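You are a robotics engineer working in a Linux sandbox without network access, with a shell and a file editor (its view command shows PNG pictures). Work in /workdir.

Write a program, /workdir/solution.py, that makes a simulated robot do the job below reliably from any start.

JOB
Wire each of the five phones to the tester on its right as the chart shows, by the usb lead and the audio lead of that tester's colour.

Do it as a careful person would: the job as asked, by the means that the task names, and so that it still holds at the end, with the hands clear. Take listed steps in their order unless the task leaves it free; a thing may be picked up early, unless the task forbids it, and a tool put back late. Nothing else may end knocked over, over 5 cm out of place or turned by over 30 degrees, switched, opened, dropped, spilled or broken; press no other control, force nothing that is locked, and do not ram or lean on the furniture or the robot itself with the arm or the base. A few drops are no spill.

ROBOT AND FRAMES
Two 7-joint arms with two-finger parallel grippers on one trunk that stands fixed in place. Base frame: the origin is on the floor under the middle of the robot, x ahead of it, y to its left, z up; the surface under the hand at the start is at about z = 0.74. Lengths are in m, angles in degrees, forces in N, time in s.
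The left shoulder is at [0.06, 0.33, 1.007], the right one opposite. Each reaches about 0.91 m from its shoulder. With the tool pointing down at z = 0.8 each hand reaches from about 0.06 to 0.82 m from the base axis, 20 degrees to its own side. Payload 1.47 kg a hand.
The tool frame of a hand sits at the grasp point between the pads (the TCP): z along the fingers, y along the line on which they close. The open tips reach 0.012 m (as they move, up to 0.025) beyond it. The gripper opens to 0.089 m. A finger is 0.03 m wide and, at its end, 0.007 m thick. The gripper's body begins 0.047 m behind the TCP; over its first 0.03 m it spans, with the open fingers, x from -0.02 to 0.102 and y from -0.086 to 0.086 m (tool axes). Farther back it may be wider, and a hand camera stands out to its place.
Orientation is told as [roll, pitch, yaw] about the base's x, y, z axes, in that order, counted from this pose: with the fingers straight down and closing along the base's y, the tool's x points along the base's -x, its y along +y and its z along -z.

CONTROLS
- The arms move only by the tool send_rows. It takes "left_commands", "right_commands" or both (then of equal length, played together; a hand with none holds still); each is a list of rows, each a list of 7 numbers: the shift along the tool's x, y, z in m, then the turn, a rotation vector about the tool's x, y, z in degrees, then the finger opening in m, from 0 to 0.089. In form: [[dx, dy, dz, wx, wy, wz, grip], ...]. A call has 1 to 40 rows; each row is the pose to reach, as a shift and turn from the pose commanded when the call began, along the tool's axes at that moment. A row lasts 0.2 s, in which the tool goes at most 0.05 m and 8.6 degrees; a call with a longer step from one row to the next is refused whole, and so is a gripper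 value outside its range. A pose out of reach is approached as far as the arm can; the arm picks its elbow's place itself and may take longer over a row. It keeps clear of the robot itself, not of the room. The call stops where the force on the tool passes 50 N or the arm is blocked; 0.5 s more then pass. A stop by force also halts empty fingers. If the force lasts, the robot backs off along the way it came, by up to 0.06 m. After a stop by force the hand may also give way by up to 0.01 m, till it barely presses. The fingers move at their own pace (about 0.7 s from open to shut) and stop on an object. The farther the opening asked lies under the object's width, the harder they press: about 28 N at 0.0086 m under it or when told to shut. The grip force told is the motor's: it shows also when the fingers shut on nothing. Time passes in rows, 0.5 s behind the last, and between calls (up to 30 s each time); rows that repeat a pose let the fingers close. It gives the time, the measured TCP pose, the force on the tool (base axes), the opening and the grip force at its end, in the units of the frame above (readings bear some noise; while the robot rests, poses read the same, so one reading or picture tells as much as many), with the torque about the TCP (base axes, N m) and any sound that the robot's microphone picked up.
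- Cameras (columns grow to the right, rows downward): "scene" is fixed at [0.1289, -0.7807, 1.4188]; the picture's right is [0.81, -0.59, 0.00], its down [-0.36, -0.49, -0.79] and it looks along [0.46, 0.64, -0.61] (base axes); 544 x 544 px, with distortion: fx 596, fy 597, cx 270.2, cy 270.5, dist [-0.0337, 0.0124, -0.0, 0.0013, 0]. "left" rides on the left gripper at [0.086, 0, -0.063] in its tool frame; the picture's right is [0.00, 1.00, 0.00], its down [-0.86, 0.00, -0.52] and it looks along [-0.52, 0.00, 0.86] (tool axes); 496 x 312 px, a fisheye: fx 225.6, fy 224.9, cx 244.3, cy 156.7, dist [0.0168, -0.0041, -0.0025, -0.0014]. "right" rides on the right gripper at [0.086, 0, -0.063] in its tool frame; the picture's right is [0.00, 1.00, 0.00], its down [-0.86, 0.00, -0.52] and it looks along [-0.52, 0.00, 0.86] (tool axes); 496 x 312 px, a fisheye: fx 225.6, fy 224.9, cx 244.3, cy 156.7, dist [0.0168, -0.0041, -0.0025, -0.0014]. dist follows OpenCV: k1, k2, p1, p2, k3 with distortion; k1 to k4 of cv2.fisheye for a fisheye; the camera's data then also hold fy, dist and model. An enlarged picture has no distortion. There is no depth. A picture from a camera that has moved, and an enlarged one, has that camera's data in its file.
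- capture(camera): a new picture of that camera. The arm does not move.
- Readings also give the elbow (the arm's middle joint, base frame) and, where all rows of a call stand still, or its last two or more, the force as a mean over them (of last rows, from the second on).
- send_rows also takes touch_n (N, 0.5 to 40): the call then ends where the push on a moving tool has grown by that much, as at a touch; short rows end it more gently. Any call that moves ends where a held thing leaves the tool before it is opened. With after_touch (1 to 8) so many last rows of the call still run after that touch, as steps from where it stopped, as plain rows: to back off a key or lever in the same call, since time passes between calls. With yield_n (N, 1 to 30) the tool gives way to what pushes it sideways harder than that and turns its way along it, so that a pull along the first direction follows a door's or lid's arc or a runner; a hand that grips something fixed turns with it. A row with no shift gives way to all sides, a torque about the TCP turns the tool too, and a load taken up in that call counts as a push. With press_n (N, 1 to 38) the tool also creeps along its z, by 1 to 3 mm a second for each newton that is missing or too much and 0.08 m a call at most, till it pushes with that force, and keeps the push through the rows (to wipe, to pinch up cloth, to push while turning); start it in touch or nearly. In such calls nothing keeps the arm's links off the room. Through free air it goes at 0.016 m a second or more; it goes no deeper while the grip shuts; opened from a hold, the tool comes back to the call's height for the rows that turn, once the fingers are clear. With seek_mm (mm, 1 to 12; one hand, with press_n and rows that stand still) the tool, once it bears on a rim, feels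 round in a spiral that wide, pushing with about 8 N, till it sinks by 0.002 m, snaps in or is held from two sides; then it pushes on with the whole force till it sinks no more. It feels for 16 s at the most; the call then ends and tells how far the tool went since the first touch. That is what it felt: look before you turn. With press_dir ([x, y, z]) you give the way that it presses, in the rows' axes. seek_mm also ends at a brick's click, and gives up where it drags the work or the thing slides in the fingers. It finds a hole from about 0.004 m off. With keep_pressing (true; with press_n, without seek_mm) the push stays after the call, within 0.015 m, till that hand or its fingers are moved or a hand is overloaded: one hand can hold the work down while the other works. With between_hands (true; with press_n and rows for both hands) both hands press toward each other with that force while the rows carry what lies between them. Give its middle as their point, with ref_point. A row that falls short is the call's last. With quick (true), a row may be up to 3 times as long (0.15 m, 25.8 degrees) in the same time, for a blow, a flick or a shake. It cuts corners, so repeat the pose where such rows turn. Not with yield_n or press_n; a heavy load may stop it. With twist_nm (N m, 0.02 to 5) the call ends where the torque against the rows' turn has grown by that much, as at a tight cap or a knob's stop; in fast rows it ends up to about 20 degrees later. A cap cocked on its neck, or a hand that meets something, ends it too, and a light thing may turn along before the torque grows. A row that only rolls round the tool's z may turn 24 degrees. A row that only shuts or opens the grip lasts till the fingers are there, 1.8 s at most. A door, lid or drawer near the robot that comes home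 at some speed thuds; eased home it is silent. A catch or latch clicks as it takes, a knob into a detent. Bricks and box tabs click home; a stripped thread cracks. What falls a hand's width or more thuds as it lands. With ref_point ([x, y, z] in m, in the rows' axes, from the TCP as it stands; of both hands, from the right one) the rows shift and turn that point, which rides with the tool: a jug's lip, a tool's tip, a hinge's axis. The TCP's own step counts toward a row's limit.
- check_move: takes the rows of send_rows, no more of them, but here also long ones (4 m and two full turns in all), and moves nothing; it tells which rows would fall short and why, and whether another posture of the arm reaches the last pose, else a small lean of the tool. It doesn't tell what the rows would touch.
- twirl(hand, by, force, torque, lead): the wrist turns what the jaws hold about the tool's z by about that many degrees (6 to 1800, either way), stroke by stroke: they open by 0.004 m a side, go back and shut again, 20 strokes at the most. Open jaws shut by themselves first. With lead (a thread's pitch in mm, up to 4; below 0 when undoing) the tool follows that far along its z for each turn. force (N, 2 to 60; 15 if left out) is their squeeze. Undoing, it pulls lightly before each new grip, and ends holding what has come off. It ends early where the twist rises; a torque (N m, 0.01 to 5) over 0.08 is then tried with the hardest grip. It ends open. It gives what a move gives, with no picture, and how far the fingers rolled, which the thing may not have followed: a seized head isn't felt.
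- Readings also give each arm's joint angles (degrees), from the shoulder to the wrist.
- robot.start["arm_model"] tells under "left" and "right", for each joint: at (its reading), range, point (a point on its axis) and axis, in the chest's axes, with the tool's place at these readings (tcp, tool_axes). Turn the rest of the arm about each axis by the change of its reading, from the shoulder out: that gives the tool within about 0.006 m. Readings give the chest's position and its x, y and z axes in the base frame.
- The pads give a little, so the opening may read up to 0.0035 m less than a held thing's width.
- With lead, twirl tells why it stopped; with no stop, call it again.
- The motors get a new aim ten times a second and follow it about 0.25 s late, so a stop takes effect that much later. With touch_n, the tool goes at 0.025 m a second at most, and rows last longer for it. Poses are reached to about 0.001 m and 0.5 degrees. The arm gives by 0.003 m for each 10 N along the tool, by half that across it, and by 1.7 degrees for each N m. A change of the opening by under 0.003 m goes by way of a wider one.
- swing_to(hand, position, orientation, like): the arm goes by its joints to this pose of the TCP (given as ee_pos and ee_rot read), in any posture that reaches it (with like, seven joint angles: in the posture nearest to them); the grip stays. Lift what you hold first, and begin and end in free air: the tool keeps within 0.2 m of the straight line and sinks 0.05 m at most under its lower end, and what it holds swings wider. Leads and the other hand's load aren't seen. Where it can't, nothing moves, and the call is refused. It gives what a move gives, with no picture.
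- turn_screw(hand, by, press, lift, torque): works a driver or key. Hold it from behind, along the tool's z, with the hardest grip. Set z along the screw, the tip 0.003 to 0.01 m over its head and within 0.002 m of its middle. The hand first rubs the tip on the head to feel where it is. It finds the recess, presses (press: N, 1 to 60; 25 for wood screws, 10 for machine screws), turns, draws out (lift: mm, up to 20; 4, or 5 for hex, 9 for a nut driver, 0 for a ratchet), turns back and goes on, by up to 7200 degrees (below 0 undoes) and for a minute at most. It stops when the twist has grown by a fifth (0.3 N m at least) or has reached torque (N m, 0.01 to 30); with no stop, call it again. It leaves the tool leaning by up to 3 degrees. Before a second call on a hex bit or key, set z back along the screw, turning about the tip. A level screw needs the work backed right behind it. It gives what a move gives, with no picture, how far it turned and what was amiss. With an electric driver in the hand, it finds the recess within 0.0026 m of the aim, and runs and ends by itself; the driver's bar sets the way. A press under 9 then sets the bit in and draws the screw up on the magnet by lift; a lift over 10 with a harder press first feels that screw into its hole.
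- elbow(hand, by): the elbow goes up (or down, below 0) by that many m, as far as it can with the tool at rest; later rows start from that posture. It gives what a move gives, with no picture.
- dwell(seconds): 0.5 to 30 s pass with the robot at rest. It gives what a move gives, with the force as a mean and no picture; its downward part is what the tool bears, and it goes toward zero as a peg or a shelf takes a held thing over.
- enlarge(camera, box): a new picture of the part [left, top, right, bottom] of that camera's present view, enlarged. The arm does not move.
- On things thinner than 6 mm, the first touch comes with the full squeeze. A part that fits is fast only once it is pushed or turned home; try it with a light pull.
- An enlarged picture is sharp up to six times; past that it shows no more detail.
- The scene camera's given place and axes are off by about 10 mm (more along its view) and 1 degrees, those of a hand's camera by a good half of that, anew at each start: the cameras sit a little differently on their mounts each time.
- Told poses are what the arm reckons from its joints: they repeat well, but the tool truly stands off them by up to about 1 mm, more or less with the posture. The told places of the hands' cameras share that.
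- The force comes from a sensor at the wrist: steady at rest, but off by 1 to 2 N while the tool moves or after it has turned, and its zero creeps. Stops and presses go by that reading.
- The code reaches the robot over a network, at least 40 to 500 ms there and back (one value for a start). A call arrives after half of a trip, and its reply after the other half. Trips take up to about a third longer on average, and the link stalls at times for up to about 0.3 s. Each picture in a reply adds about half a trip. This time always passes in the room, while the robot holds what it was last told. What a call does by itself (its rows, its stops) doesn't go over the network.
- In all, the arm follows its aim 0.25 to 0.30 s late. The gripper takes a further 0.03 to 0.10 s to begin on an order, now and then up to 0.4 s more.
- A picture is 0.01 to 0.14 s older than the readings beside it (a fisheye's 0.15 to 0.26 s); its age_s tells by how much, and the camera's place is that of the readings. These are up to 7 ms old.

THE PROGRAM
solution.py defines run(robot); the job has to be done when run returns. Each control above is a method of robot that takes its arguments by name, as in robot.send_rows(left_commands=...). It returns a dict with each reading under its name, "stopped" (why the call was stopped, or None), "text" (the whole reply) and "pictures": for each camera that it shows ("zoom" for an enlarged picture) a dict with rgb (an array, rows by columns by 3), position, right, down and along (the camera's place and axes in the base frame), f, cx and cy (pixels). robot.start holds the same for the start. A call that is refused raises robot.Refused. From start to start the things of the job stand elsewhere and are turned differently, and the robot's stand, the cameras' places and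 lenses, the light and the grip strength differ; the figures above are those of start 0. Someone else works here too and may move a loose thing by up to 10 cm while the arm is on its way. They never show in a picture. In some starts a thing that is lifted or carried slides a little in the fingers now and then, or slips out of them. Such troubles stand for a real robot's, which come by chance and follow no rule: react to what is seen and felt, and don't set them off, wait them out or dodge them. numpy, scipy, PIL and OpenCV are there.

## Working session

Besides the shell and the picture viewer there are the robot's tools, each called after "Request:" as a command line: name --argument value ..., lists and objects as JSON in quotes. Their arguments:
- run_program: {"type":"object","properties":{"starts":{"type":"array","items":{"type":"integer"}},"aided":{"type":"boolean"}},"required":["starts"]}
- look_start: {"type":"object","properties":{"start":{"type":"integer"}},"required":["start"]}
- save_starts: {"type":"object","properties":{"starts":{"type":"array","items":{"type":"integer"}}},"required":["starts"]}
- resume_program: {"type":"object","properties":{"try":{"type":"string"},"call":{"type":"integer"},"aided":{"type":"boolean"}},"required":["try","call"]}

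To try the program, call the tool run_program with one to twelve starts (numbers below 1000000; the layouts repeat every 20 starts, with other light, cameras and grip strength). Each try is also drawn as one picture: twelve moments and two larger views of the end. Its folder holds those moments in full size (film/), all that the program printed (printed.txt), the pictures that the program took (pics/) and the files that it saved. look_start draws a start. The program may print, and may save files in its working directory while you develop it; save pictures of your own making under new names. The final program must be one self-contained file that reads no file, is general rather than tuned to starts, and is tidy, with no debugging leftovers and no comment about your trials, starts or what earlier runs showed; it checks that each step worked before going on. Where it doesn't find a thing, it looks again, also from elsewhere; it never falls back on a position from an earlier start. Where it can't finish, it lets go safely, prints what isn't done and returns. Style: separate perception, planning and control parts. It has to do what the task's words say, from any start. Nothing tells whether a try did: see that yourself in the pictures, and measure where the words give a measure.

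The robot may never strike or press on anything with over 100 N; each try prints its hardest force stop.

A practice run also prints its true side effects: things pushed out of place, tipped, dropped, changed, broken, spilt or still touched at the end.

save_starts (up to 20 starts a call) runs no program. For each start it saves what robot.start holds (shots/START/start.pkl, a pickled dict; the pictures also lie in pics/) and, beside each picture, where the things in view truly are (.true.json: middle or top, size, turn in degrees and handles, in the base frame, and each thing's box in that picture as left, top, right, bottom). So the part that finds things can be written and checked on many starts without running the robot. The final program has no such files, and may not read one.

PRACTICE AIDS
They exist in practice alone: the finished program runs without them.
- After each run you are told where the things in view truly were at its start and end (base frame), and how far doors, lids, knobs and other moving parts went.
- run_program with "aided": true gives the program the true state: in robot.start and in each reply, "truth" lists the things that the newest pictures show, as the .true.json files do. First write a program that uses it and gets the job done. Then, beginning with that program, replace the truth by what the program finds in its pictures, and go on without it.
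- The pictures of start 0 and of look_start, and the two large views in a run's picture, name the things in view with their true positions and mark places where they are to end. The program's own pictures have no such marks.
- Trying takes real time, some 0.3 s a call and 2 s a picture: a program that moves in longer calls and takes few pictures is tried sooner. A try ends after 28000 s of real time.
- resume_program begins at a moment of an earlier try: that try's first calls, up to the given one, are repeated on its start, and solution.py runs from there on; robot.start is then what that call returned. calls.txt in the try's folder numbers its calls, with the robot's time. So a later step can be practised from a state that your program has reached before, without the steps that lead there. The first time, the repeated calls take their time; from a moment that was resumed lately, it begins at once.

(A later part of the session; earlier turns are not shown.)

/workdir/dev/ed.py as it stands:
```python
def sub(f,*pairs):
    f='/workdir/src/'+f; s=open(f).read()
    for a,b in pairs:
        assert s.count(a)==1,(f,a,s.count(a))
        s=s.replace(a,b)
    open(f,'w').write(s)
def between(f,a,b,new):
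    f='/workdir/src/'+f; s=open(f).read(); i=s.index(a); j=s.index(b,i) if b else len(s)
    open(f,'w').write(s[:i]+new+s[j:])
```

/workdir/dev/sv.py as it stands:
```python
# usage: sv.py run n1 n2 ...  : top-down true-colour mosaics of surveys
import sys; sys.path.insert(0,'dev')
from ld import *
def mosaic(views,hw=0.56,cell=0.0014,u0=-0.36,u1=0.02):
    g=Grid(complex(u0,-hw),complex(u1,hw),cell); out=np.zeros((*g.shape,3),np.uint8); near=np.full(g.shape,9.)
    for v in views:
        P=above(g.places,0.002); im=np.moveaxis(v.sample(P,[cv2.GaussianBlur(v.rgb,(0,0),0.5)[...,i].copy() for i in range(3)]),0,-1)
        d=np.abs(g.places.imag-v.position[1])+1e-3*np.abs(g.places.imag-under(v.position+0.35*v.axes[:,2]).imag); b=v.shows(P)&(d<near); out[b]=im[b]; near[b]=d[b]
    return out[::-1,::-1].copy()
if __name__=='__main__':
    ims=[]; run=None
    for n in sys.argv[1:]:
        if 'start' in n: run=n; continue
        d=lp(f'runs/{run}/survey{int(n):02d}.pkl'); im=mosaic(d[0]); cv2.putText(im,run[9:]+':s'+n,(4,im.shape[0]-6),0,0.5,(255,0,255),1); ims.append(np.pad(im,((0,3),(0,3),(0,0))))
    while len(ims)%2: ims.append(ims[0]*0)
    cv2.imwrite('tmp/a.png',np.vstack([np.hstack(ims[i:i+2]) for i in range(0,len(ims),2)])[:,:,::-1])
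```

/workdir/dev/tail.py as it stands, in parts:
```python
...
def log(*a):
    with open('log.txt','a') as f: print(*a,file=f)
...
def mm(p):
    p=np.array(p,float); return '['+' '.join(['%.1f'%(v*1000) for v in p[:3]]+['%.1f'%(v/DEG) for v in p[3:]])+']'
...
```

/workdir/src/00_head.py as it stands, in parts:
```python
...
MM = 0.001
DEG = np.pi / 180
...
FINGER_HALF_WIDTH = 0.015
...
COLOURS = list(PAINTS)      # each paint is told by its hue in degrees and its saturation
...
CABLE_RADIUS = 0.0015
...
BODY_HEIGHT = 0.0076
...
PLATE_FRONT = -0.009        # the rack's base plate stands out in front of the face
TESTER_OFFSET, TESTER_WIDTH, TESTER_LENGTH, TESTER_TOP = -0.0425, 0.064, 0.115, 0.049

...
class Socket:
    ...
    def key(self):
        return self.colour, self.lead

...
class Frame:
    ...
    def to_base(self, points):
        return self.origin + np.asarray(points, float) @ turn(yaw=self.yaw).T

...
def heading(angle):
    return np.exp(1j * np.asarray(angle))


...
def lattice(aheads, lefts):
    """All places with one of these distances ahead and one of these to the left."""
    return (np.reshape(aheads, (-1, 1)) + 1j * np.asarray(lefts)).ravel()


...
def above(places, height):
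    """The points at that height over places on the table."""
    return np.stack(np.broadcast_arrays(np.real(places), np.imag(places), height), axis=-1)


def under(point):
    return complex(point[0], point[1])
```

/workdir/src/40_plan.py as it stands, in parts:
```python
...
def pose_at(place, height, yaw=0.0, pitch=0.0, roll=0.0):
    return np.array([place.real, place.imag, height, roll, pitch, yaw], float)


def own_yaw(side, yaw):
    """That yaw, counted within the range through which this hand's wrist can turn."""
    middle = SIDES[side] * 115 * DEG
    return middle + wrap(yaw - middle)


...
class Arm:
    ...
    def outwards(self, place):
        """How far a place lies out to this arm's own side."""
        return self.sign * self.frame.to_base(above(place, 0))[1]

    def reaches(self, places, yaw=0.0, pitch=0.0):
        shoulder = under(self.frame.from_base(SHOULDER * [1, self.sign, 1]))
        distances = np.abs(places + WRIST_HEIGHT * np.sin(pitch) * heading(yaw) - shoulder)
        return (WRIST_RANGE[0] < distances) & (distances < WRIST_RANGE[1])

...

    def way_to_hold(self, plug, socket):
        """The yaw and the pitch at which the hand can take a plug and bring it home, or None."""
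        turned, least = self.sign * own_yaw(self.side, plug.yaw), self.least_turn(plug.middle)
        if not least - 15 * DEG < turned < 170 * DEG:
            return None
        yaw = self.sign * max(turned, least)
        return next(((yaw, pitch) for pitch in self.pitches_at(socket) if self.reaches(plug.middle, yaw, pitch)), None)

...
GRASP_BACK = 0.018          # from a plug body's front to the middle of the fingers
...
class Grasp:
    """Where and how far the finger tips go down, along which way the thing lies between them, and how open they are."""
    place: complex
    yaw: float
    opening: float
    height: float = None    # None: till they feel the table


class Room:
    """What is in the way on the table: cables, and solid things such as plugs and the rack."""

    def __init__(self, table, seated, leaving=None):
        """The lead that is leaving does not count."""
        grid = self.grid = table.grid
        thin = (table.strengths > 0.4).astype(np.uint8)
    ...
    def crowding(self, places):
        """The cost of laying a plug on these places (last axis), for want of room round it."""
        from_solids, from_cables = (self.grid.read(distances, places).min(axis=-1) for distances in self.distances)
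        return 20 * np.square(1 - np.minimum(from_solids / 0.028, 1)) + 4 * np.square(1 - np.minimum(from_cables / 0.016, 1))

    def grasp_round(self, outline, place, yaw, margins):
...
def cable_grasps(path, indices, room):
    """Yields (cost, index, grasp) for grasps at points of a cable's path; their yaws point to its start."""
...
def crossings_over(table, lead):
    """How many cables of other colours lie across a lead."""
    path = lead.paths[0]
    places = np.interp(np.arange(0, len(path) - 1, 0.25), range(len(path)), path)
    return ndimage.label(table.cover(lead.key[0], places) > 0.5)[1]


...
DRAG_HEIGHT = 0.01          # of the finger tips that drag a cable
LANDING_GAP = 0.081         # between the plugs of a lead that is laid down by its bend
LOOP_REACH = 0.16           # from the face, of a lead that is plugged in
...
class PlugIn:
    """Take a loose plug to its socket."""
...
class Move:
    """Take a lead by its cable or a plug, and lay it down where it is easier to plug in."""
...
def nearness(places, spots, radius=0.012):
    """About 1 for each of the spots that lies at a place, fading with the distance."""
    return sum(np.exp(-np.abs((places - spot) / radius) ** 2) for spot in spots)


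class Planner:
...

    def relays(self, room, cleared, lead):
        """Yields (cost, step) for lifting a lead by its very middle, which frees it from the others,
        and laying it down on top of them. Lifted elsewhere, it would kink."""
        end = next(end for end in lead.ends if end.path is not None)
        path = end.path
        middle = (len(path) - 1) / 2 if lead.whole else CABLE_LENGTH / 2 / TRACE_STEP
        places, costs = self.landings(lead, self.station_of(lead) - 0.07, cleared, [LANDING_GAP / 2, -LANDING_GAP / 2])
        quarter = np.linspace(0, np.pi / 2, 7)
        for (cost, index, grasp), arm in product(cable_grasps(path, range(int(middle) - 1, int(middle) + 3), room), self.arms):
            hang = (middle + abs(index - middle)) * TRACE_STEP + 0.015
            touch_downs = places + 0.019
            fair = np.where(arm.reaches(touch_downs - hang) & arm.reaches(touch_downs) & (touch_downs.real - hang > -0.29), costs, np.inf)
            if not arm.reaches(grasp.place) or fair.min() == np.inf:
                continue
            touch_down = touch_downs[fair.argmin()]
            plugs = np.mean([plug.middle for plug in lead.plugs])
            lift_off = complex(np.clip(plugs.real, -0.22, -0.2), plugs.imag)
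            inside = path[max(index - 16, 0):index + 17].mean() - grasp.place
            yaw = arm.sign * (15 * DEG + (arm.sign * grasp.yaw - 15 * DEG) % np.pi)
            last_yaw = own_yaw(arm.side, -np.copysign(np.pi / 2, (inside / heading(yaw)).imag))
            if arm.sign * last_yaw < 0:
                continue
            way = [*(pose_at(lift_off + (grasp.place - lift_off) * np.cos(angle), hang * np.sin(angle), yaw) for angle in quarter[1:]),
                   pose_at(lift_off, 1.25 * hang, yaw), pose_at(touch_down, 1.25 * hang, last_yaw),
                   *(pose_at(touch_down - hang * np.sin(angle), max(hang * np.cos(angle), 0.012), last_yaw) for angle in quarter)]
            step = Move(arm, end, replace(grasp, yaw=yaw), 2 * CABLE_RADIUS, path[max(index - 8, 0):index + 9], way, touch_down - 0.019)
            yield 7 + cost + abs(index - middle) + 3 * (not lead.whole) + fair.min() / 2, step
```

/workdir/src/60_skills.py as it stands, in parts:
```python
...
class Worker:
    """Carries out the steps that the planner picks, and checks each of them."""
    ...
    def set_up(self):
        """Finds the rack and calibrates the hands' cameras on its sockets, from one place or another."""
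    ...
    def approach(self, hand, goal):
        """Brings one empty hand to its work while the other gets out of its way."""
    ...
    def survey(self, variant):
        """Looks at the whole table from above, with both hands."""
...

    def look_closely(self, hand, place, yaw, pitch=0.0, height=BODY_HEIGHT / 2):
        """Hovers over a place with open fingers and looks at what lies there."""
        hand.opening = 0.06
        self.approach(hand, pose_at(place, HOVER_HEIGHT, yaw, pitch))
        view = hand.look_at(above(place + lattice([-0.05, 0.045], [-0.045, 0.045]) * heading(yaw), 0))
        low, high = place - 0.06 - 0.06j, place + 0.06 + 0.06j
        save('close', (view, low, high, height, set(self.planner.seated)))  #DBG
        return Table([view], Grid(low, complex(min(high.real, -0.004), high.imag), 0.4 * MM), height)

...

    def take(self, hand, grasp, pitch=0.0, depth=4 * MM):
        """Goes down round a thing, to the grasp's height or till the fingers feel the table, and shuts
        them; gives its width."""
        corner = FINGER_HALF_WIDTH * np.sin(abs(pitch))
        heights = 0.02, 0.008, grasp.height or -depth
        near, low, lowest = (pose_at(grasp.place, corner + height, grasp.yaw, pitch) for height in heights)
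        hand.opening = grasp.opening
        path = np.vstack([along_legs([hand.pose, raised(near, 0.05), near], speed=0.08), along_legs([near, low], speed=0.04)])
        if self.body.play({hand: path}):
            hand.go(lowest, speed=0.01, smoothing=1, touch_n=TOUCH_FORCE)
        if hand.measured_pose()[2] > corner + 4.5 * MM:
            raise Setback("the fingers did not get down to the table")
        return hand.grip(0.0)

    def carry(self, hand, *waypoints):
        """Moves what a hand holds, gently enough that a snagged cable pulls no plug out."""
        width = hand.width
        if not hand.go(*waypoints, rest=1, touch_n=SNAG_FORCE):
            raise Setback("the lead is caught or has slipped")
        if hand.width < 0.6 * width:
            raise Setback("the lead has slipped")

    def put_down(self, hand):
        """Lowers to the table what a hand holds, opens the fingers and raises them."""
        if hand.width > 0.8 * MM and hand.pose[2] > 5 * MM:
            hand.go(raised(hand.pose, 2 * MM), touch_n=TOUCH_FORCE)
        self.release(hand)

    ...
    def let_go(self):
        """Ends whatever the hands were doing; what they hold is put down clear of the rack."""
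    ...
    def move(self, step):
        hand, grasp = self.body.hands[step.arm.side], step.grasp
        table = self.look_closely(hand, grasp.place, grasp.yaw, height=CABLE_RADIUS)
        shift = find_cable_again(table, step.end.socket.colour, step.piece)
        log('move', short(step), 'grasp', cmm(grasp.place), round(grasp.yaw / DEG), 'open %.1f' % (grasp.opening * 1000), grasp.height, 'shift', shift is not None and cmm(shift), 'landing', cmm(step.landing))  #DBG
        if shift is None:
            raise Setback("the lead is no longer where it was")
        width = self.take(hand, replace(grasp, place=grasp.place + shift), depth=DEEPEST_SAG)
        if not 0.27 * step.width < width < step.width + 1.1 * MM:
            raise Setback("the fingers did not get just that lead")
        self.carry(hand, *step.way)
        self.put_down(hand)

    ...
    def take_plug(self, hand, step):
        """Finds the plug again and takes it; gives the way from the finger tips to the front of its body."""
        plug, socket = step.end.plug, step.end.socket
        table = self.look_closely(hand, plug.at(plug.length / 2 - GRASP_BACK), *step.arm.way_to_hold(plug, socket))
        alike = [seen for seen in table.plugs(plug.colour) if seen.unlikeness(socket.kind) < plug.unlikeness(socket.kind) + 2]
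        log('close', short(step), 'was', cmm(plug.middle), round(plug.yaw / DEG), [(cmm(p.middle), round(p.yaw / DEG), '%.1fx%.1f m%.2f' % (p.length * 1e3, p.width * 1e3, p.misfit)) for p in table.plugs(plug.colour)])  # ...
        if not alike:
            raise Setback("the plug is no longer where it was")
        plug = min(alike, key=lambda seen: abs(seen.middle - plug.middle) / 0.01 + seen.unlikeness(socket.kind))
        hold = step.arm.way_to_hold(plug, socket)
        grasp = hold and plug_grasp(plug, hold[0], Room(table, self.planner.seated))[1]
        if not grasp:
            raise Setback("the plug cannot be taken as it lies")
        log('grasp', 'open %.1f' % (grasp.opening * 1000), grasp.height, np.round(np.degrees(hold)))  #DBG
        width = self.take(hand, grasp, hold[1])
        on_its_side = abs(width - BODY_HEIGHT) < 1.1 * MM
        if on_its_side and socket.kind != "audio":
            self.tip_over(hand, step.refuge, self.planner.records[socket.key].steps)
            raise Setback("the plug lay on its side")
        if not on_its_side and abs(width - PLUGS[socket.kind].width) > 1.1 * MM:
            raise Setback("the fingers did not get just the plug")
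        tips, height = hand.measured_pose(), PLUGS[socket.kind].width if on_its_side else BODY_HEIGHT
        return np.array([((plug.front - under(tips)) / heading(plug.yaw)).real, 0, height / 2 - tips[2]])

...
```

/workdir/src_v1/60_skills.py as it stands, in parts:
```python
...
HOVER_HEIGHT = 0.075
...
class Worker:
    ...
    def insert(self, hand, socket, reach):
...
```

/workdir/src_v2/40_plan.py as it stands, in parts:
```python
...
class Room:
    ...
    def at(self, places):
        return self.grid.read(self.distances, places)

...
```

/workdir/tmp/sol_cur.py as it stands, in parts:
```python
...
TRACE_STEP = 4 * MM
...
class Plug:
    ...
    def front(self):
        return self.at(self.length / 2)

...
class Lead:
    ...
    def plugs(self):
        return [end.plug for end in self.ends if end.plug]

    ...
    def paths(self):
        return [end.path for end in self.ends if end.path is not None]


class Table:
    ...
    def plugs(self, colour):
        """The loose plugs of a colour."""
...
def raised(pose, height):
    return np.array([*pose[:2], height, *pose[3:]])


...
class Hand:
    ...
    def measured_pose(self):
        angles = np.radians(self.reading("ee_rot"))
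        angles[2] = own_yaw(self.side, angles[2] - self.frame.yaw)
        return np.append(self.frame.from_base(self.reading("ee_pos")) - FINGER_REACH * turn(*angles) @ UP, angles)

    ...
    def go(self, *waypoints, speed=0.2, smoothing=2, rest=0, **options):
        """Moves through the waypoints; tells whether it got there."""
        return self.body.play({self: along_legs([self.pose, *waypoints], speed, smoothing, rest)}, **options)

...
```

View /workdir/tmp/a.png

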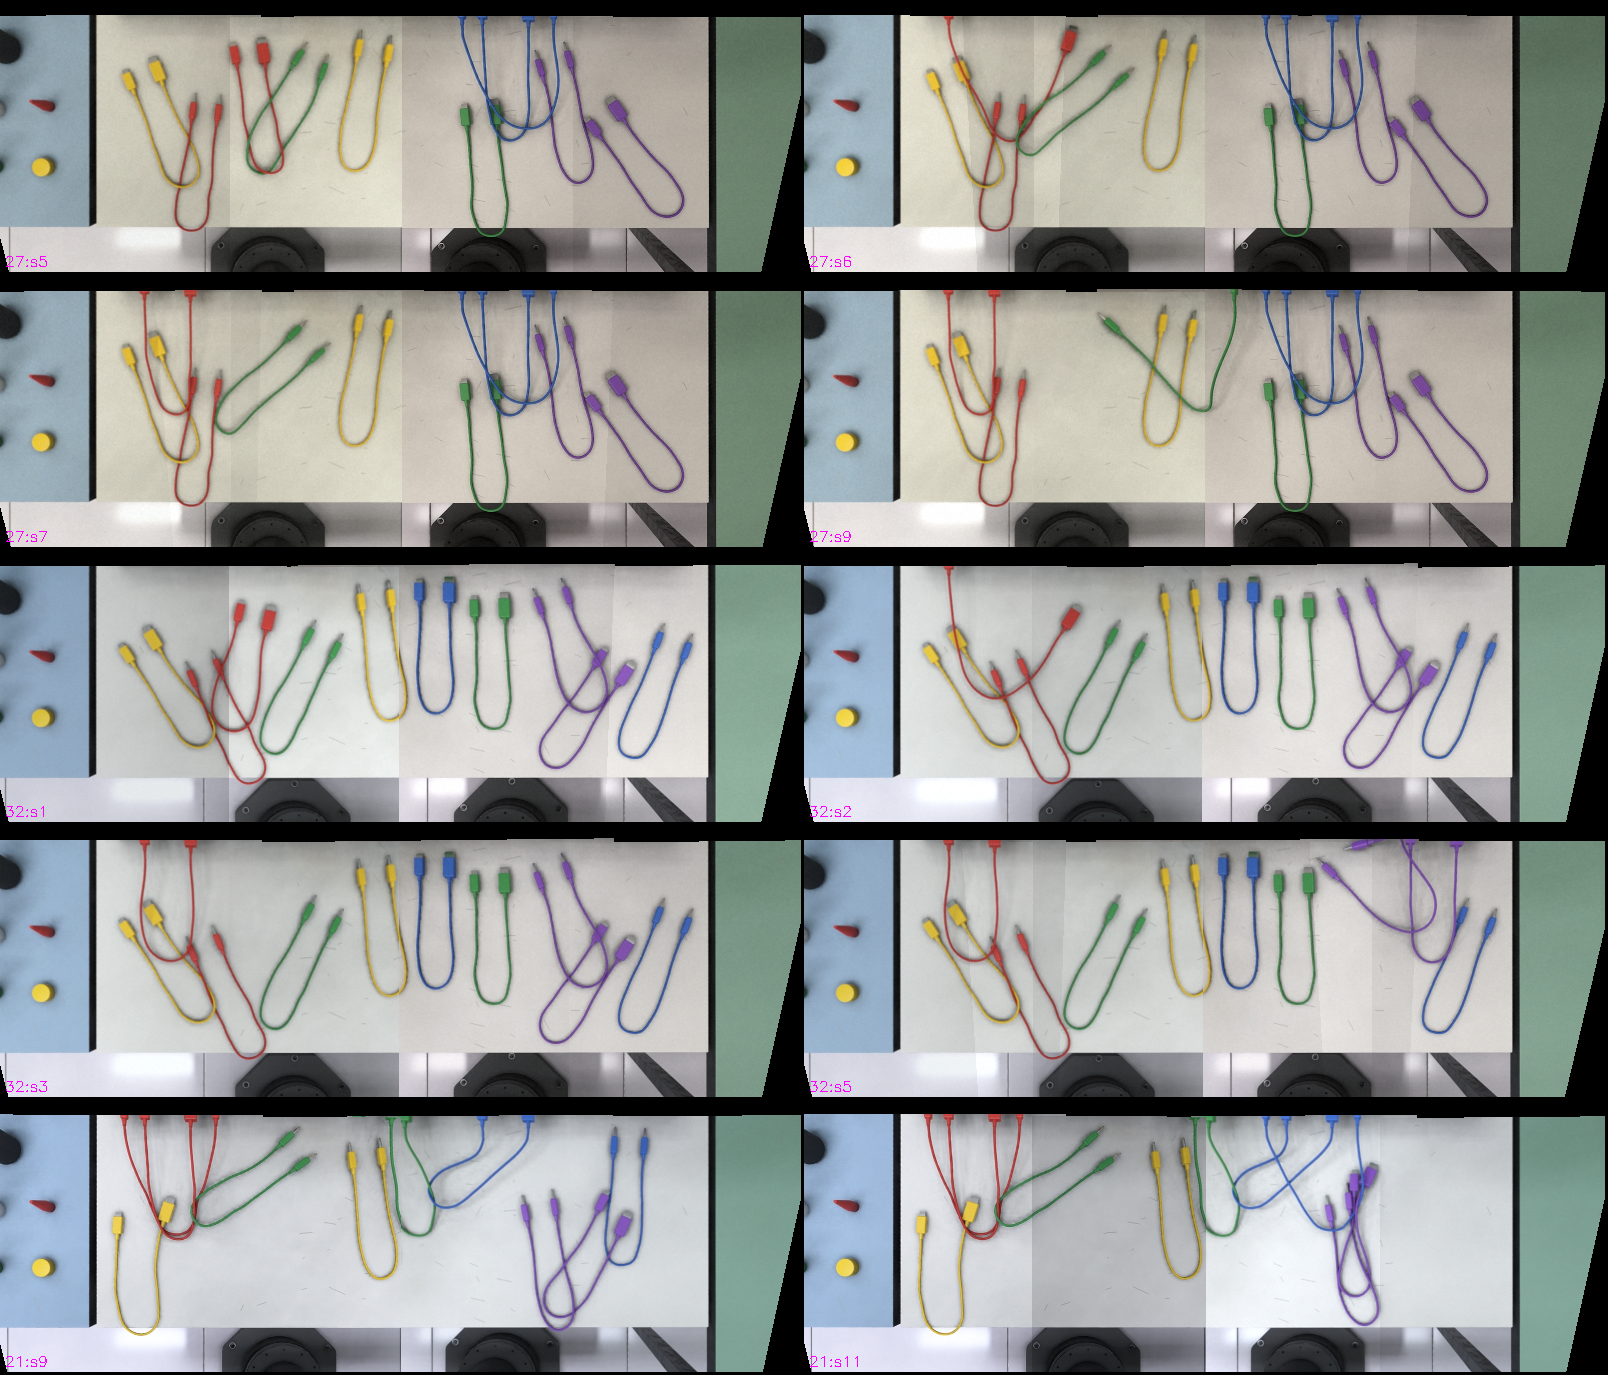

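```bash
cd /workdir && cp -r src src_v3 && cat > dev/e10.py <<'EOF'
import sys; sys.path.insert(0,'/workdir/dev')
from ed import *
sub('00_head.py',
("TESTER_OFFSET, TESTER_WIDTH,", "TABLE_FRONT, TABLE_HALF_WIDTH = -0.3, 0.43\nTESTER_OFFSET, TESTER_WIDTH,"))
sub('40_plan.py',
('''def own_yaw(side, yaw):''','''def leaning(place, height, yaw, lean):
    """A pose in which the fingers lean towards the robot, so that they reach nearer to it."""
    return pose_at(place, height, yaw, lean * np.cos(yaw), lean * np.sin(yaw))


def own_yaw(side, yaw):'''),
('''    def way_to_hold(self, plug, socket):''','''    def lean_at(self, place):
        """The least lean at which the hand reaches a place, or None."""
        return next((lean for lean in np.arange(29) * DEG if self.reaches(place, 0, lean)), None)

    def way_to_hold(self, plug, socket):'''),
('''    height: float = None    # None: till they feel the table
''','''    height: float = None    # None: till they feel the table
    pitch: float = 0.0
    roll: float = 0.0

    def pose(self, height):
        """The pose in which the lowest corners of the finger tips are at that height."""
        corner = FINGER_HALF_WIDTH * np.sin(abs(self.pitch))
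        return pose_at(self.place, height + corner, self.yaw, self.pitch, self.roll)
'''),
('''        return 20 * np.square(1 - np.minimum(from_solids / 0.028, 1)) + 4 * np.square(1 - np.minimum(from_cables / 0.016, 1))
''','''        from_edge = TABLE_HALF_WIDTH - np.abs(places.imag).max(axis=-1)
        return sum(cost * np.square(1 - np.minimum(distance / wanted, 1))
                   for cost, distance, wanted in [(20, from_solids, 0.028), (4, from_cables, 0.016), (20, from_edge, 0.035)])
'''),
('''    def relays(self, room, cleared, lead):''','''    def parkings(self, room, cleared, lead, spread=range(-2, 4)):
        """Yields (cost, step) for dragging a lead backwards by its bend, till its plugs lie beyond the
        reach of the loops. Its legs trail behind, and spread as they go."""
        path = lead.paths[0]
        middle, centre = (len(path) - 1) / 2, np.mean([plug.middle for plug in lead.plugs])
        drag = max(plug.front.real for plug in lead.plugs) - PARKING_LINE
        shifts = lattice([-max(drag, 0.02)], np.arange(-0.1, 0.101, 0.01))
        axis = centre - path[round(middle)]
        ways = heading(np.angle(axis - shifts))
        centres = centre + shifts + abs(axis) * ways - axis
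        shifts -= centres.real - centre.real - shifts.real
        gap = abs(lead.plugs[0].middle - lead.plugs[1].middle) + SPREAD * abs(drag)
        costs = np.square(shifts.imag / 0.06) + 3 * nearness(centres, self.records[lead.key].landings)
        for side in (-0.5, 0.5):
            costs += cleared.crowding(centres[:, None] + ways[:, None] * lattice(np.arange(-0.06, 0.021, 0.004), [side * gap]))
        for (cost, index, grasp), arm in product(cable_grasps(path, [int(middle) + i for i in spread], room), self.arms):
            yaw = arm.sign * (-15 * DEG + (arm.sign * grasp.yaw + 15 * DEG) % np.pi)
            best = np.argmin(costs + 50 * np.maximum(-arm.outwards(grasp.place + shifts), 0))
            target = grasp.place + shifts[best] - max(abs(index - middle) - 4, 0) * TRACE_STEP
            leans = arm.lean_at(grasp.place), arm.lean_at(target)
            if None in leans or arm.outwards(target) < -0.03 or max(leans) * np.cos(yaw) < -10 * DEG:
                continue
            first = leaning(grasp.place, PARK_HEIGHT, yaw, leans[0])
            way = [first, leaning(target, PARK_HEIGHT, yaw, max(leans))]
            on_edge = np.square(first[3] / (3 * DEG)) * (grasp.place.real > TABLE_FRONT - 0.01)
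            step = Move(arm, lead.ends[0], replace(grasp, yaw=yaw, roll=first[3], pitch=first[4]), 2 * CABLE_RADIUS,
                        path[max(index - 8, 0):index + 9], way, centres[best])
            yield 2 + cost + 0.7 * abs(index - middle) + on_edge + 3 * leans[1] + costs[best] / 2, step

    def relays(self, room, cleared, lead):'''),
('''LANDING_GAP =''','''PARK_HEIGHT = 0.008         # of the finger tips that drag a lead by its bend
PARKING_LINE = -0.185       # behind which no loop reaches
SPREAD = 0.28               # by which the plugs of a dragged lead part, for each unit of the way
LANDING_GAP ='''),
('''        return self.sign * self.frame.to_base(above(place, 0))[1]''','''        return self.sign * self.frame.to_base(above(place, 0))[..., 1]'''),
)
sub('60_skills.py',
('''    def look_closely(self, hand, place, yaw, pitch=0.0, height=BODY_HEIGHT / 2):
        """Hovers over a place with open fingers and looks at what lies there."""
        hand.opening = 0.06
        self.approach(hand, pose_at(place, HOVER_HEIGHT, yaw, pitch))
''','''    def look_closely(self, hand, pose, height=BODY_HEIGHT / 2):
        """Hovers over a pose with open fingers and looks at what lies there."""
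        place, yaw = under(pose), pose[5]
        hand.opening = 0.06
        self.approach(hand, raised(pose, HOVER_HEIGHT))
'''),
('''    def take(self, hand, grasp, pitch=0.0, depth=4 * MM):''','''    def take(self, hand, grasp, depth=4 * MM):'''),
('''        corner = FINGER_HALF_WIDTH * np.sin(abs(pitch))
        heights = 0.02, 0.008, grasp.height or -depth
        near, low, lowest = (pose_at(grasp.place, corner + height, grasp.yaw, pitch) for height in heights)
''','''        near, low, lowest = map(grasp.pose, (0.02, 0.008, grasp.height or -depth))
'''),
('''hand.measured_pose()[2] > corner + 4.5 * MM''','''hand.measured_pose()[2] > grasp.pose(4.5 * MM)[2]'''),
('''        width = hand.width
        if not hand.go(''','''        width = hand.width
        if hand.pose[2] < 5 * MM:
            hand.go(raised(hand.pose, 7 * MM), speed=0.03, smoothing=1)
        if not hand.go('''),
('''self.look_closely(hand, grasp.place, grasp.yaw, height=CABLE_RADIUS)''','''self.look_closely(hand, grasp.pose(0), CABLE_RADIUS)'''),
('''self.look_closely(hand, plug.at(plug.length / 2 - GRASP_BACK), *step.arm.way_to_hold(plug, socket))''',
 '''self.look_closely(hand, pose_at(plug.at(plug.length / 2 - GRASP_BACK), 0, *step.arm.way_to_hold(plug, socket)))'''),
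('''self.take(hand, grasp, hold[1])''','''self.take(hand, replace(grasp, pitch=hold[1]))'''),
)
EOF
python3 dev/e10.py && cat > dev/main10.py <<'EOF'


def run(robot):
    w=Worker(robot); w.set_up(); B=w.body; P=w.planner
    mode=int(P.arms[0].frame.origin[0]*1e5)%3
    done=set(); print('face %.2f'%P.arms[0].frame.origin[0])
    for k in range(5):
        table=w.survey(0); room=Room(table,P.seated)
        leads=[l for c in COLOURS for l in table.leads(c,P.sockets,P.seated) if l.whole and l.key not in done and max(p.front.real for p in l.plugs)>-0.13]
        used=[-1]+[x for x in done if isinstance(x,float)]
        leads=[l for l in leads if min(abs(l.plugs[0].middle.imag-x) for x in used)>0.12]
        if not leads: break
        lead=min(leads,key=lambda l:crossings_over(table,l)*0.3-l.plugs[0].middle.imag); done|={lead.key,float(lead.plugs[0].middle.imag)}
        kind=(mode+k)%3
        out=[lead.key[0][0]+lead.key[1][0],'over',crossings_over(table,lead),['leg8','leg13','body'][kind]]
        try:
            if kind==2:
                for end in lead.ends:
                    arm=max(P.arms,key=lambda a:a.outwards(end.plug.middle)); hand=B.hands[arm.side]
                    reach=w.take_plug(hand,PlugIn(arm,end,end.plug.middle))
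                    p=raised(hand.pose,0.012); q=p.copy(); q[0]=-0.203; q[5]=0
                    w.carry(hand,p,q); w.put_down(hand); out.append('ok')
            else:
                offers=list(P.parkings(room,Room(table,P.seated,lead),lead,[[-8,-7,8,9],[-13,-12,13,14]][kind]))
                if not offers: print(*out,'no offer'); continue
                c,step=min(offers,key=lambda o:o[0])
                out+=[step.arm.side[0],'c%.1f'%c,mm(step.way[0]),mm(step.way[1])]
                w.move(step); out.append('ok')
        except Setback as e: out.append(str(e)); w.let_go()
        print(*out); log('TEST',*out)
    w.survey(0)
EOF
dev/mk.sh main10
```

```text
(no output)
```

Request:
run_program --starts '[20,21,23,25,27,36]'

```text
start 20: the program ran to its end; ended at 256 s after 124 calls; force stops 0; side effects: none; picture: runs/015_start20/film.png
truly, at the start (base frame, m): red charging lead middle [0.37, 0.101, 0.743]; red small usb plug middle [0.468, 0.123, 0.744], turned -90.0 degrees; red wide usb plug middle [0.468, 0.081, 0.744], turned -90.0 degrees; red audio lead middle [0.34, 0.16, 0.742]; red audio plug middle [0.433, 0.205, 0.744], turned -76.0 degrees; red audio plug middle [0.443, 0.164, 0.744], turned -76.0 degrees; yellow charging lead middle [0.398, 0.369, 0.742]; yellow small usb plug middle [0.495, 0.345, 0.744], turned -116.0 degrees; yellow wide usb plug middle [0.477, 0.307, 0.744], turned -116.0 degrees; yellow audio lead middle [0.387, 0.027, 0.742]; yellow audio plug middle [0.489, 0.011, 0.744], turned -110.0 degrees; yellow audio plug middle [0.474, -0.029, 0.744], turned -109.0 degrees; green charging lead middle [0.405, -0.165, 0.742]; green small usb plug middle [0.504, -0.15, 0.744], turned -93.0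 degrees; green wide usb plug middle [0.501, -0.192, 0.744], turned -93.0 degrees; green audio lead middle [0.44, 0.123, 0.742]
truly, at the end (base frame, m): red charging lead middle [0.37, 0.101, 0.743]; red small usb plug middle [0.468, 0.123, 0.744], turned -89.0 degrees; red wide usb plug middle [0.468, 0.081, 0.744], turned -90.0 degrees; red audio lead middle [0.34, 0.16, 0.742]; red audio plug middle [0.433, 0.205, 0.744], turned -76.0 degrees; red audio plug middle [0.443, 0.164, 0.744], turned -76.0 degrees; yellow charging lead middle [0.311, 0.321, 0.741]; yellow small usb plug middle [0.413, 0.351, 0.744], turned -77.0 degrees; yellow wide usb plug middle [0.403, 0.305, 0.744], turned -87.0 degrees; yellow audio lead middle [0.366, 0.026, 0.742]; yellow audio plug middle [0.489, 0.011, 0.744], turned -108.0 degrees; yellow audio plug middle [0.421, -0.04, 0.744], turned -104.0 degrees; green charging lead middle [0.405, -0.165, 0.742]; green small usb plug middle [0.504, -0.15, 0.744], turned -93.0 degrees; green wide usb plug middle [0.501, -0.192, 0.744], turned -93.0 degrees; green audio lead middle [0.44, 0.123, 0.742]
face 0.60
yu over 0 body ok ok
ru over 0 leg8 l c17.7 [-282.2 121.1 8.0 -0.0 0.0 -14.6] [-361.9 141.1 8.0 -0.0 0.0 -14.6] the fingers did not get just that lead
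bu over 0 leg13 r c11.3 [-182.1 -5.2 8.0 -0.0 0.0 -30.0] [-375.3 34.8 8.0 -0.0 0.0 -30.0] ok
pa over 0 body ok ok
ba over 0 leg8 r c17.2 [-253.7 -333.5 8.0 0.0 0.0 10.6] [-357.3 -323.5 8.0 2.6 13.8 10.6] ok

start 21: the program ran to its end; ended at 206 s after 104 calls; force stops 0; side effects: none; picture: runs/015_start21/film.png
truly, at the start (base frame, m): red charging lead middle [0.445, 0.115, 0.742]; red small usb plug middle [0.53, 0.173, 0.744], turned -66.0 degrees; red wide usb plug middle [0.54, 0.134, 0.745], turned -64.0 degrees; red audio lead middle [0.499, 0.301, 0.742]; red audio plug middle [0.598, 0.27, 0.744], turned -119.0 degrees; red audio plug middle [0.577, 0.233, 0.744], turned -119.0 degrees; yellow charging lead middle [0.397, 0.339, 0.742]; yellow small usb plug middle [0.495, 0.353, 0.744], turned -94.0 degrees; yellow wide usb plug middle [0.493, 0.311, 0.745], turned -94.0 degrees; yellow audio lead middle [0.493, -0.007, 0.742]; yellow audio plug middle [0.59, 0.027, 0.744], turned -82.0 degrees; yellow audio plug middle [0.595, -0.014, 0.744], turned -82.0 degrees; green charging lead middle [0.479, -0.193, 0.742]; green small usb plug middle [0.568, -0.148, 0.744], turned -75.0 degrees; green wide usb plug middle [0.579, -0.188, 0.744], turned -75.0 degrees; green audio lead middle [0.513, 0.087, 0.743]
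truly, at the end (base frame, m): red charging lead middle [0.445, 0.115, 0.742]; red small usb plug middle [0.53, 0.173, 0.744], turned -66.0 degrees; red wide usb plug middle [0.54, 0.134, 0.745], turned -64.0 degrees; red audio lead middle [0.313, 0.233, 0.727]; red audio plug middle [0.421, 0.285, 0.744], turned -71.0 degrees; red audio plug middle [0.396, 0.186, 0.744], turned -89.0 degrees; yellow charging lead middle [0.379, 0.333, 0.742]; yellow small usb plug middle [0.495, 0.353, 0.744], turned -94.0 degrees; yellow wide usb plug middle [0.447, 0.268, 0.745], turned -95.0 degrees; yellow audio lead middle [0.336, -0.007, 0.737]; yellow audio plug middle [0.437, 0.034, 0.744], turned -84.0 degrees; yellow audio plug middle [0.435, -0.028, 0.744], turned -85.0 degrees; green charging lead middle [0.373, -0.154, 0.741]; green small usb plug middle [0.486, -0.128, 0.744], turned -82.0 degrees; green wide usb plug middle [0.452, -0.189, 0.744], turned -88.0 degrees; green audio lead middle [0.513, 0.087, 0.743]
face 0.65
ya over 0 leg8 l c6.9 [-214.9 45.8 8.0 0.0 0.0 32.4] [-365.6 45.8 8.0 0.0 0.0 32.4] ok
ra over 1 leg13 l c20.7 [-189.6 336.7 8.0 0.0 -0.0 151.8] [-384.7 236.7 8.0 0.5 -0.9 151.8] ok
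gu over 0 body ok ok
pu over 0 leg8 r c19.7 [-249.3 -205.5 8.0 -0.0 0.0 -34.7] [-359.3 -265.5 8.0 -2.3 3.3 -34.7] ok

start 23: the program ran to its end; ended at 179 s after 104 calls; force stops 0; side effects: tr red charging lead is still touched; picture: runs/015_start23/film.png
truly, at the start (base frame, m): red charging lead middle [0.355, 0.024, 0.742]; red small usb plug middle [0.441, 0.075, 0.744], turned -71.0 degrees; red wide usb plug middle [0.454, 0.035, 0.744], turned -71.0 degrees; red audio lead middle [0.406, 0.132, 0.742]; red audio plug middle [0.509, 0.141, 0.744], turned -97.0 degrees; red audio plug middle [0.504, 0.099, 0.744], turned -97.0 degrees; yellow charging lead middle [0.386, 0.235, 0.742]; yellow small usb plug middle [0.485, 0.248, 0.744], turned -94.0 degrees; yellow wide usb plug middle [0.482, 0.206, 0.744], turned -94.0 degrees; yellow audio lead middle [0.387, -0.118, 0.742]; yellow audio plug middle [0.486, -0.088, 0.744], turned -85.0 degrees; yellow audio plug middle [0.49, -0.13, 0.744], turned -85.0 degrees; green charging lead middle [0.326, -0.273, 0.742]; green small usb plug middle [0.42, -0.239, 0.744], turned -82.0 degrees; green wide usb plug middle [0.426, -0.28, 0.744], turned -82.0 degrees; green audio lead middle [0.362, -0.042, 0.742]
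truly, at the end (base frame, m): red charging lead middle [0.216, 0.03, 0.742]; red small usb plug middle [0.303, 0.073, 0.744], turned -82.0 degrees; red wide usb plug middle [0.322, 0.017, 0.744], turned -86.0 degrees; red audio lead middle [0.406, 0.132, 0.742]; red audio plug middle [0.509, 0.141, 0.744], turned -97.0 degrees; red audio plug middle [0.504, 0.099, 0.744], turned -97.0 degrees; yellow charging lead middle [0.238, 0.208, 0.738]; yellow small usb plug middle [0.338, 0.249, 0.744], turned -76.0 degrees; yellow wide usb plug middle [0.33, 0.196, 0.744], turned -80.0 degrees; yellow audio lead middle [0.271, -0.101, 0.741]; yellow audio plug middle [0.381, -0.067, 0.744], turned -77.0 degrees; yellow audio plug middle [0.36, -0.133, 0.744], turned -88.0 degrees; green charging lead middle [0.322, -0.275, 0.742]; green small usb plug middle [0.42, -0.239, 0.744], turned -82.0 degrees; green wide usb plug middle [0.416, -0.282, 0.744], turned -72.0 degrees; green audio lead middle [0.362, -0.042, 0.742]
face 0.55
yu over 0 leg8 l c8.6 [-212.4 400.5 8.0 0.0 0.0 19.3] [-356.9 360.5 8.0 6.6 18.9 19.3] ok
ru over 0 leg13 l c10.8 [-232.3 178.7 8.0 0.0 0.0 25.8] [-373.0 188.7 8.0 0.0 0.0 25.8] ok
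ya over 0 body ok ok
pa over 0 leg8 r c19.5 [-192.2 -101.4 8.0 0.0 0.0 3.8] [-356.7 -141.4 8.0 1.7 24.9 3.8] ok

start 25: the program ran to its end; ended at 152 s after 90 calls; force stops 0; side effects: none; picture: runs/015_start25/film.png
truly, at the start (base frame, m): red charging lead middle [0.462, 0.21, 0.742]; red small usb plug middle [0.562, 0.217, 0.744], turned -98.0 degrees; red wide usb plug middle [0.556, 0.175, 0.744], turned -98.0 degrees; red audio lead middle [0.537, 0.255, 0.742]; red audio plug middle [0.632, 0.286, 0.744], turned -76.0 degrees; red audio plug middle [0.642, 0.246, 0.744], turned -76.0 degrees; yellow charging lead middle [0.442, 0.355, 0.742]; yellow small usb plug middle [0.54, 0.375, 0.744], turned -91.0 degrees; yellow wide usb plug middle [0.539, 0.333, 0.744], turned -91.0 degrees; yellow audio lead middle [0.554, -0.026, 0.742]; yellow audio plug middle [0.642, 0.028, 0.744], turned -70.0 degrees; yellow audio plug middle [0.656, -0.012, 0.744], turned -70.0 degrees; green charging lead middle [0.531, -0.125, 0.743]; green small usb plug middle [0.626, -0.102, 0.744], turned -86.0 degrees; green wide usb plug middle [0.632, -0.143, 0.744], turned -89.0 degrees; green audio lead middle [0.559, 0.141, 0.742]
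truly, at the end (base frame, m): red charging lead middle [0.462, 0.21, 0.742]; red small usb plug middle [0.562, 0.217, 0.744], turned -98.0 degrees; red wide usb plug middle [0.556, 0.175, 0.744], turned -98.0 degrees; red audio lead middle [0.371, 0.244, 0.734]; red audio plug middle [0.462, 0.277, 0.744], turned -72.0 degrees; red audio plug middle [0.476, 0.245, 0.744], turned -75.0 degrees; yellow charging lead middle [0.442, 0.355, 0.742]; yellow small usb plug middle [0.54, 0.375, 0.744], turned -91.0 degrees; yellow wide usb plug middle [0.539, 0.333, 0.744], turned -91.0 degrees; yellow audio lead middle [0.388, -0.066, 0.737]; yellow audio plug middle [0.472, -0.013, 0.744], turned -77.0 degrees; yellow audio plug middle [0.497, -0.072, 0.744], turned -81.0 degrees; green charging lead middle [0.519, -0.141, 0.745]; green small usb plug middle [0.597, -0.102, 0.744], turned -84.0 degrees; green wide usb plug middle [0.631, -0.143, 0.744], turned -90.0 degrees; green audio lead middle [0.559, 0.141, 0.742]
face 0.70
ra over 0 leg13 l c11.5 [-203.2 270.9 8.0 0.0 0.0 4.7] [-371.1 250.9 8.0 0.0 0.0 4.7] ok
pa over 0 body ok ok
ya over 1 leg8 r c7.4 [-191.5 -71.9 8.0 -0.0 0.0 -2.8] [-355.1 -101.9 8.0 -0.0 0.0 -2.8] ok

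start 27: the program ran to its end; ended at 192 s after 108 calls; force stops 0; side effects: none; picture: runs/015_start27/film.png
truly, at the start (base frame, m): red charging lead middle [0.498, 0.104, 0.744]; red small usb plug middle [0.593, 0.139, 0.744], turned -79.0 degrees; red wide usb plug middle [0.596, 0.1, 0.744], turned -82.0 degrees; red audio lead middle [0.417, 0.194, 0.742]; red audio plug middle [0.519, 0.198, 0.744], turned -98.0 degrees; red audio plug middle [0.516, 0.163, 0.744], turned -98.0 degrees; yellow charging lead middle [0.473, 0.23, 0.743]; yellow small usb plug middle [0.556, 0.287, 0.744], turned -68.0 degrees; yellow wide usb plug middle [0.57, 0.247, 0.744], turned -69.0 degrees; yellow audio lead middle [0.503, -0.037, 0.742]; yellow audio plug middle [0.606, -0.033, 0.744], turned -100.0 degrees; yellow audio plug middle [0.599, -0.075, 0.744], turned -100.0 degrees; green charging lead middle [0.412, -0.214, 0.742]; green small usb plug middle [0.507, -0.184, 0.744], turned -84.0 degrees; green wide usb plug middle [0.511, -0.225, 0.744], turned -84.0 degrees; green audio lead middle [0.494, 0.08, 0.744]
truly, at the end (base frame, m): red charging lead middle [0.498, 0.104, 0.744]; red small usb plug middle [0.593, 0.139, 0.744], turned -77.0 degrees; red wide usb plug middle [0.596, 0.1, 0.744], turned -82.0 degrees; red audio lead middle [0.389, 0.218, 0.742]; red audio plug middle [0.477, 0.213, 0.744], turned -113.0 degrees; red audio plug middle [0.493, 0.172, 0.744], turned -107.0 degrees; yellow charging lead middle [0.334, 0.273, 0.739]; yellow small usb plug middle [0.424, 0.285, 0.744], turned -104.0 degrees; yellow wide usb plug middle [0.438, 0.245, 0.744], turned -91.0 degrees; yellow audio lead middle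 [0.324, -0.03, 0.732]; yellow audio plug middle [0.423, -0.018, 0.744], turned -92.0 degrees; yellow audio plug middle [0.424, -0.048, 0.744], turned -93.0 degrees; green charging lead middle [0.361, -0.208, 0.741]; green small usb plug middle [0.464, -0.179, 0.744], turned -78.0 degrees; green wide usb plug middle [0.453, -0.226, 0.744], turned -87.0 degrees; green audio lead middle [0.494, 0.08, 0.744]
face 0.65
yu over 1 leg8 l c8.5 [-216.5 284.0 8.0 -0.0 0.0 -2.7] [-360.2 354.0 8.0 -0.1 3.0 -2.7] ok
ya over 0 leg13 r c10.8 [-175.9 84.7 8.0 -0.0 0.0 -3.1] [-360.4 84.7 8.0 -0.0 0.0 -3.1] ok
gu over 0 body ok ok
ba over 0 leg8 r c19.0 [-192.1 -302.8 8.0 -0.0 -0.0 -151.9] [-353.7 -362.8 8.0 -0.0 -0.0 -151.9] the fingers did not get just that lead
ru over 2 leg13 l c12.9 [-188.2 210.4 8.0 -0.0 0.0 -1.5] [-364.1 200.4 8.0 -0.0 0.0 -1.5] the fingers did not get just that lead

start 36: the program ran to its end; ended at 249 s after 122 calls; force stops 0; side effects: tr yellow audio lead is still touched; picture: runs/015_start36/film.png
truly, at the start (base frame, m): red charging lead middle [0.396, 0.128, 0.742]; red small usb plug middle [0.496, 0.129, 0.744], turned -102.0 degrees; red wide usb plug middle [0.487, 0.088, 0.744], turned -102.0 degrees; red audio lead middle [0.347, 0.245, 0.742]; red audio plug middle [0.443, 0.208, 0.744], turned -123.0 degrees; red audio plug middle [0.421, 0.173, 0.744], turned -123.0 degrees; yellow charging lead middle [0.371, 0.316, 0.742]; yellow small usb plug middle [0.469, 0.3, 0.744], turned -111.0 degrees; yellow wide usb plug middle [0.454, 0.261, 0.744], turned -111.0 degrees; yellow audio lead middle [0.343, -0.017, 0.743]; yellow audio plug middle [0.446, -0.032, 0.744], turned -109.0 degrees; yellow audio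 plug middle [0.431, -0.07, 0.744], turned -110.0 degrees; green charging lead middle [0.365, -0.196, 0.743]; green small usb plug middle [0.463, -0.204, 0.744], turned -104.0 degrees; green wide usb plug middle [0.455, -0.241, 0.744], turned -108.0 degrees; green audio lead middle [0.369, 0.018, 0.742]
truly, at the end (base frame, m): red charging lead middle [0.238, 0.137, 0.737]; red small usb plug middle [0.343, 0.156, 0.744], turned -91.0 degrees; red wide usb plug middle [0.327, 0.105, 0.744], turned -94.0 degrees; red audio lead middle [0.341, 0.234, 0.742]; red audio plug middle [0.443, 0.209, 0.744], turned -119.0 degrees; red audio plug middle [0.421, 0.172, 0.744], turned -119.0 degrees; yellow charging lead middle [0.278, 0.29, 0.742]; yellow small usb plug middle [0.361, 0.304, 0.744], turned -99.0 degrees; yellow wide usb plug middle [0.387, 0.28, 0.744], turned -92.0 degrees; yellow audio lead middle [0.21, -0.069, 0.742]; yellow audio plug middle [0.317, -0.036, 0.744], turned -83.0 degrees; yellow audio plug middle [0.305, -0.103, 0.744], turned -90.0 degrees; green charging lead middle [0.262, -0.225, 0.741]; green small usb plug middle [0.364, -0.193, 0.744], turned -76.0 degrees; green wide usb plug middle [0.354, -0.245, 0.744], turned -88.0 degrees; green audio lead middle [0.369, 0.018, 0.742]
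face 0.55
yu over 0 body ok the plug is no longer where it was
ru over 0 leg8 l c7.4 [-204.2 247.8 8.0 0.0 0.0 12.5] [-359.7 247.8 8.0 2.2 9.8 12.5] ok
ya over 0 leg13 r c11.8 [-244.8 64.3 8.0 -0.0 0.0 -21.5] [-378.0 -5.7 8.0 -0.0 0.0 -21.5] ok
gu over 0 body ok ok
pu over 0 leg8 r c9.5 [-278.5 -270.3 8.0 0.0 8.0 0.3] [-356.8 -270.3 8.0 0.1 25.0 0.3] ok
```

```bash
cd /workdir && for s in 20 21 23 25 27 36; do ls runs/015_start$s/survey* | tail -1; done; A=""; for s in 20 21 23 25 27 36; do n=$(ls runs/015_start$s/survey* | wc -l); A="$A 015_start$s 1 $n"; done; python3 dev/sv.py $A
```

```text
runs/015_start20/survey06.pkl
runs/015_start21/survey06.pkl
runs/015_start23/survey06.pkl
runs/015_start25/survey05.pkl
runs/015_start27/survey06.pkl
runs/015_start36/survey06.pkl
```

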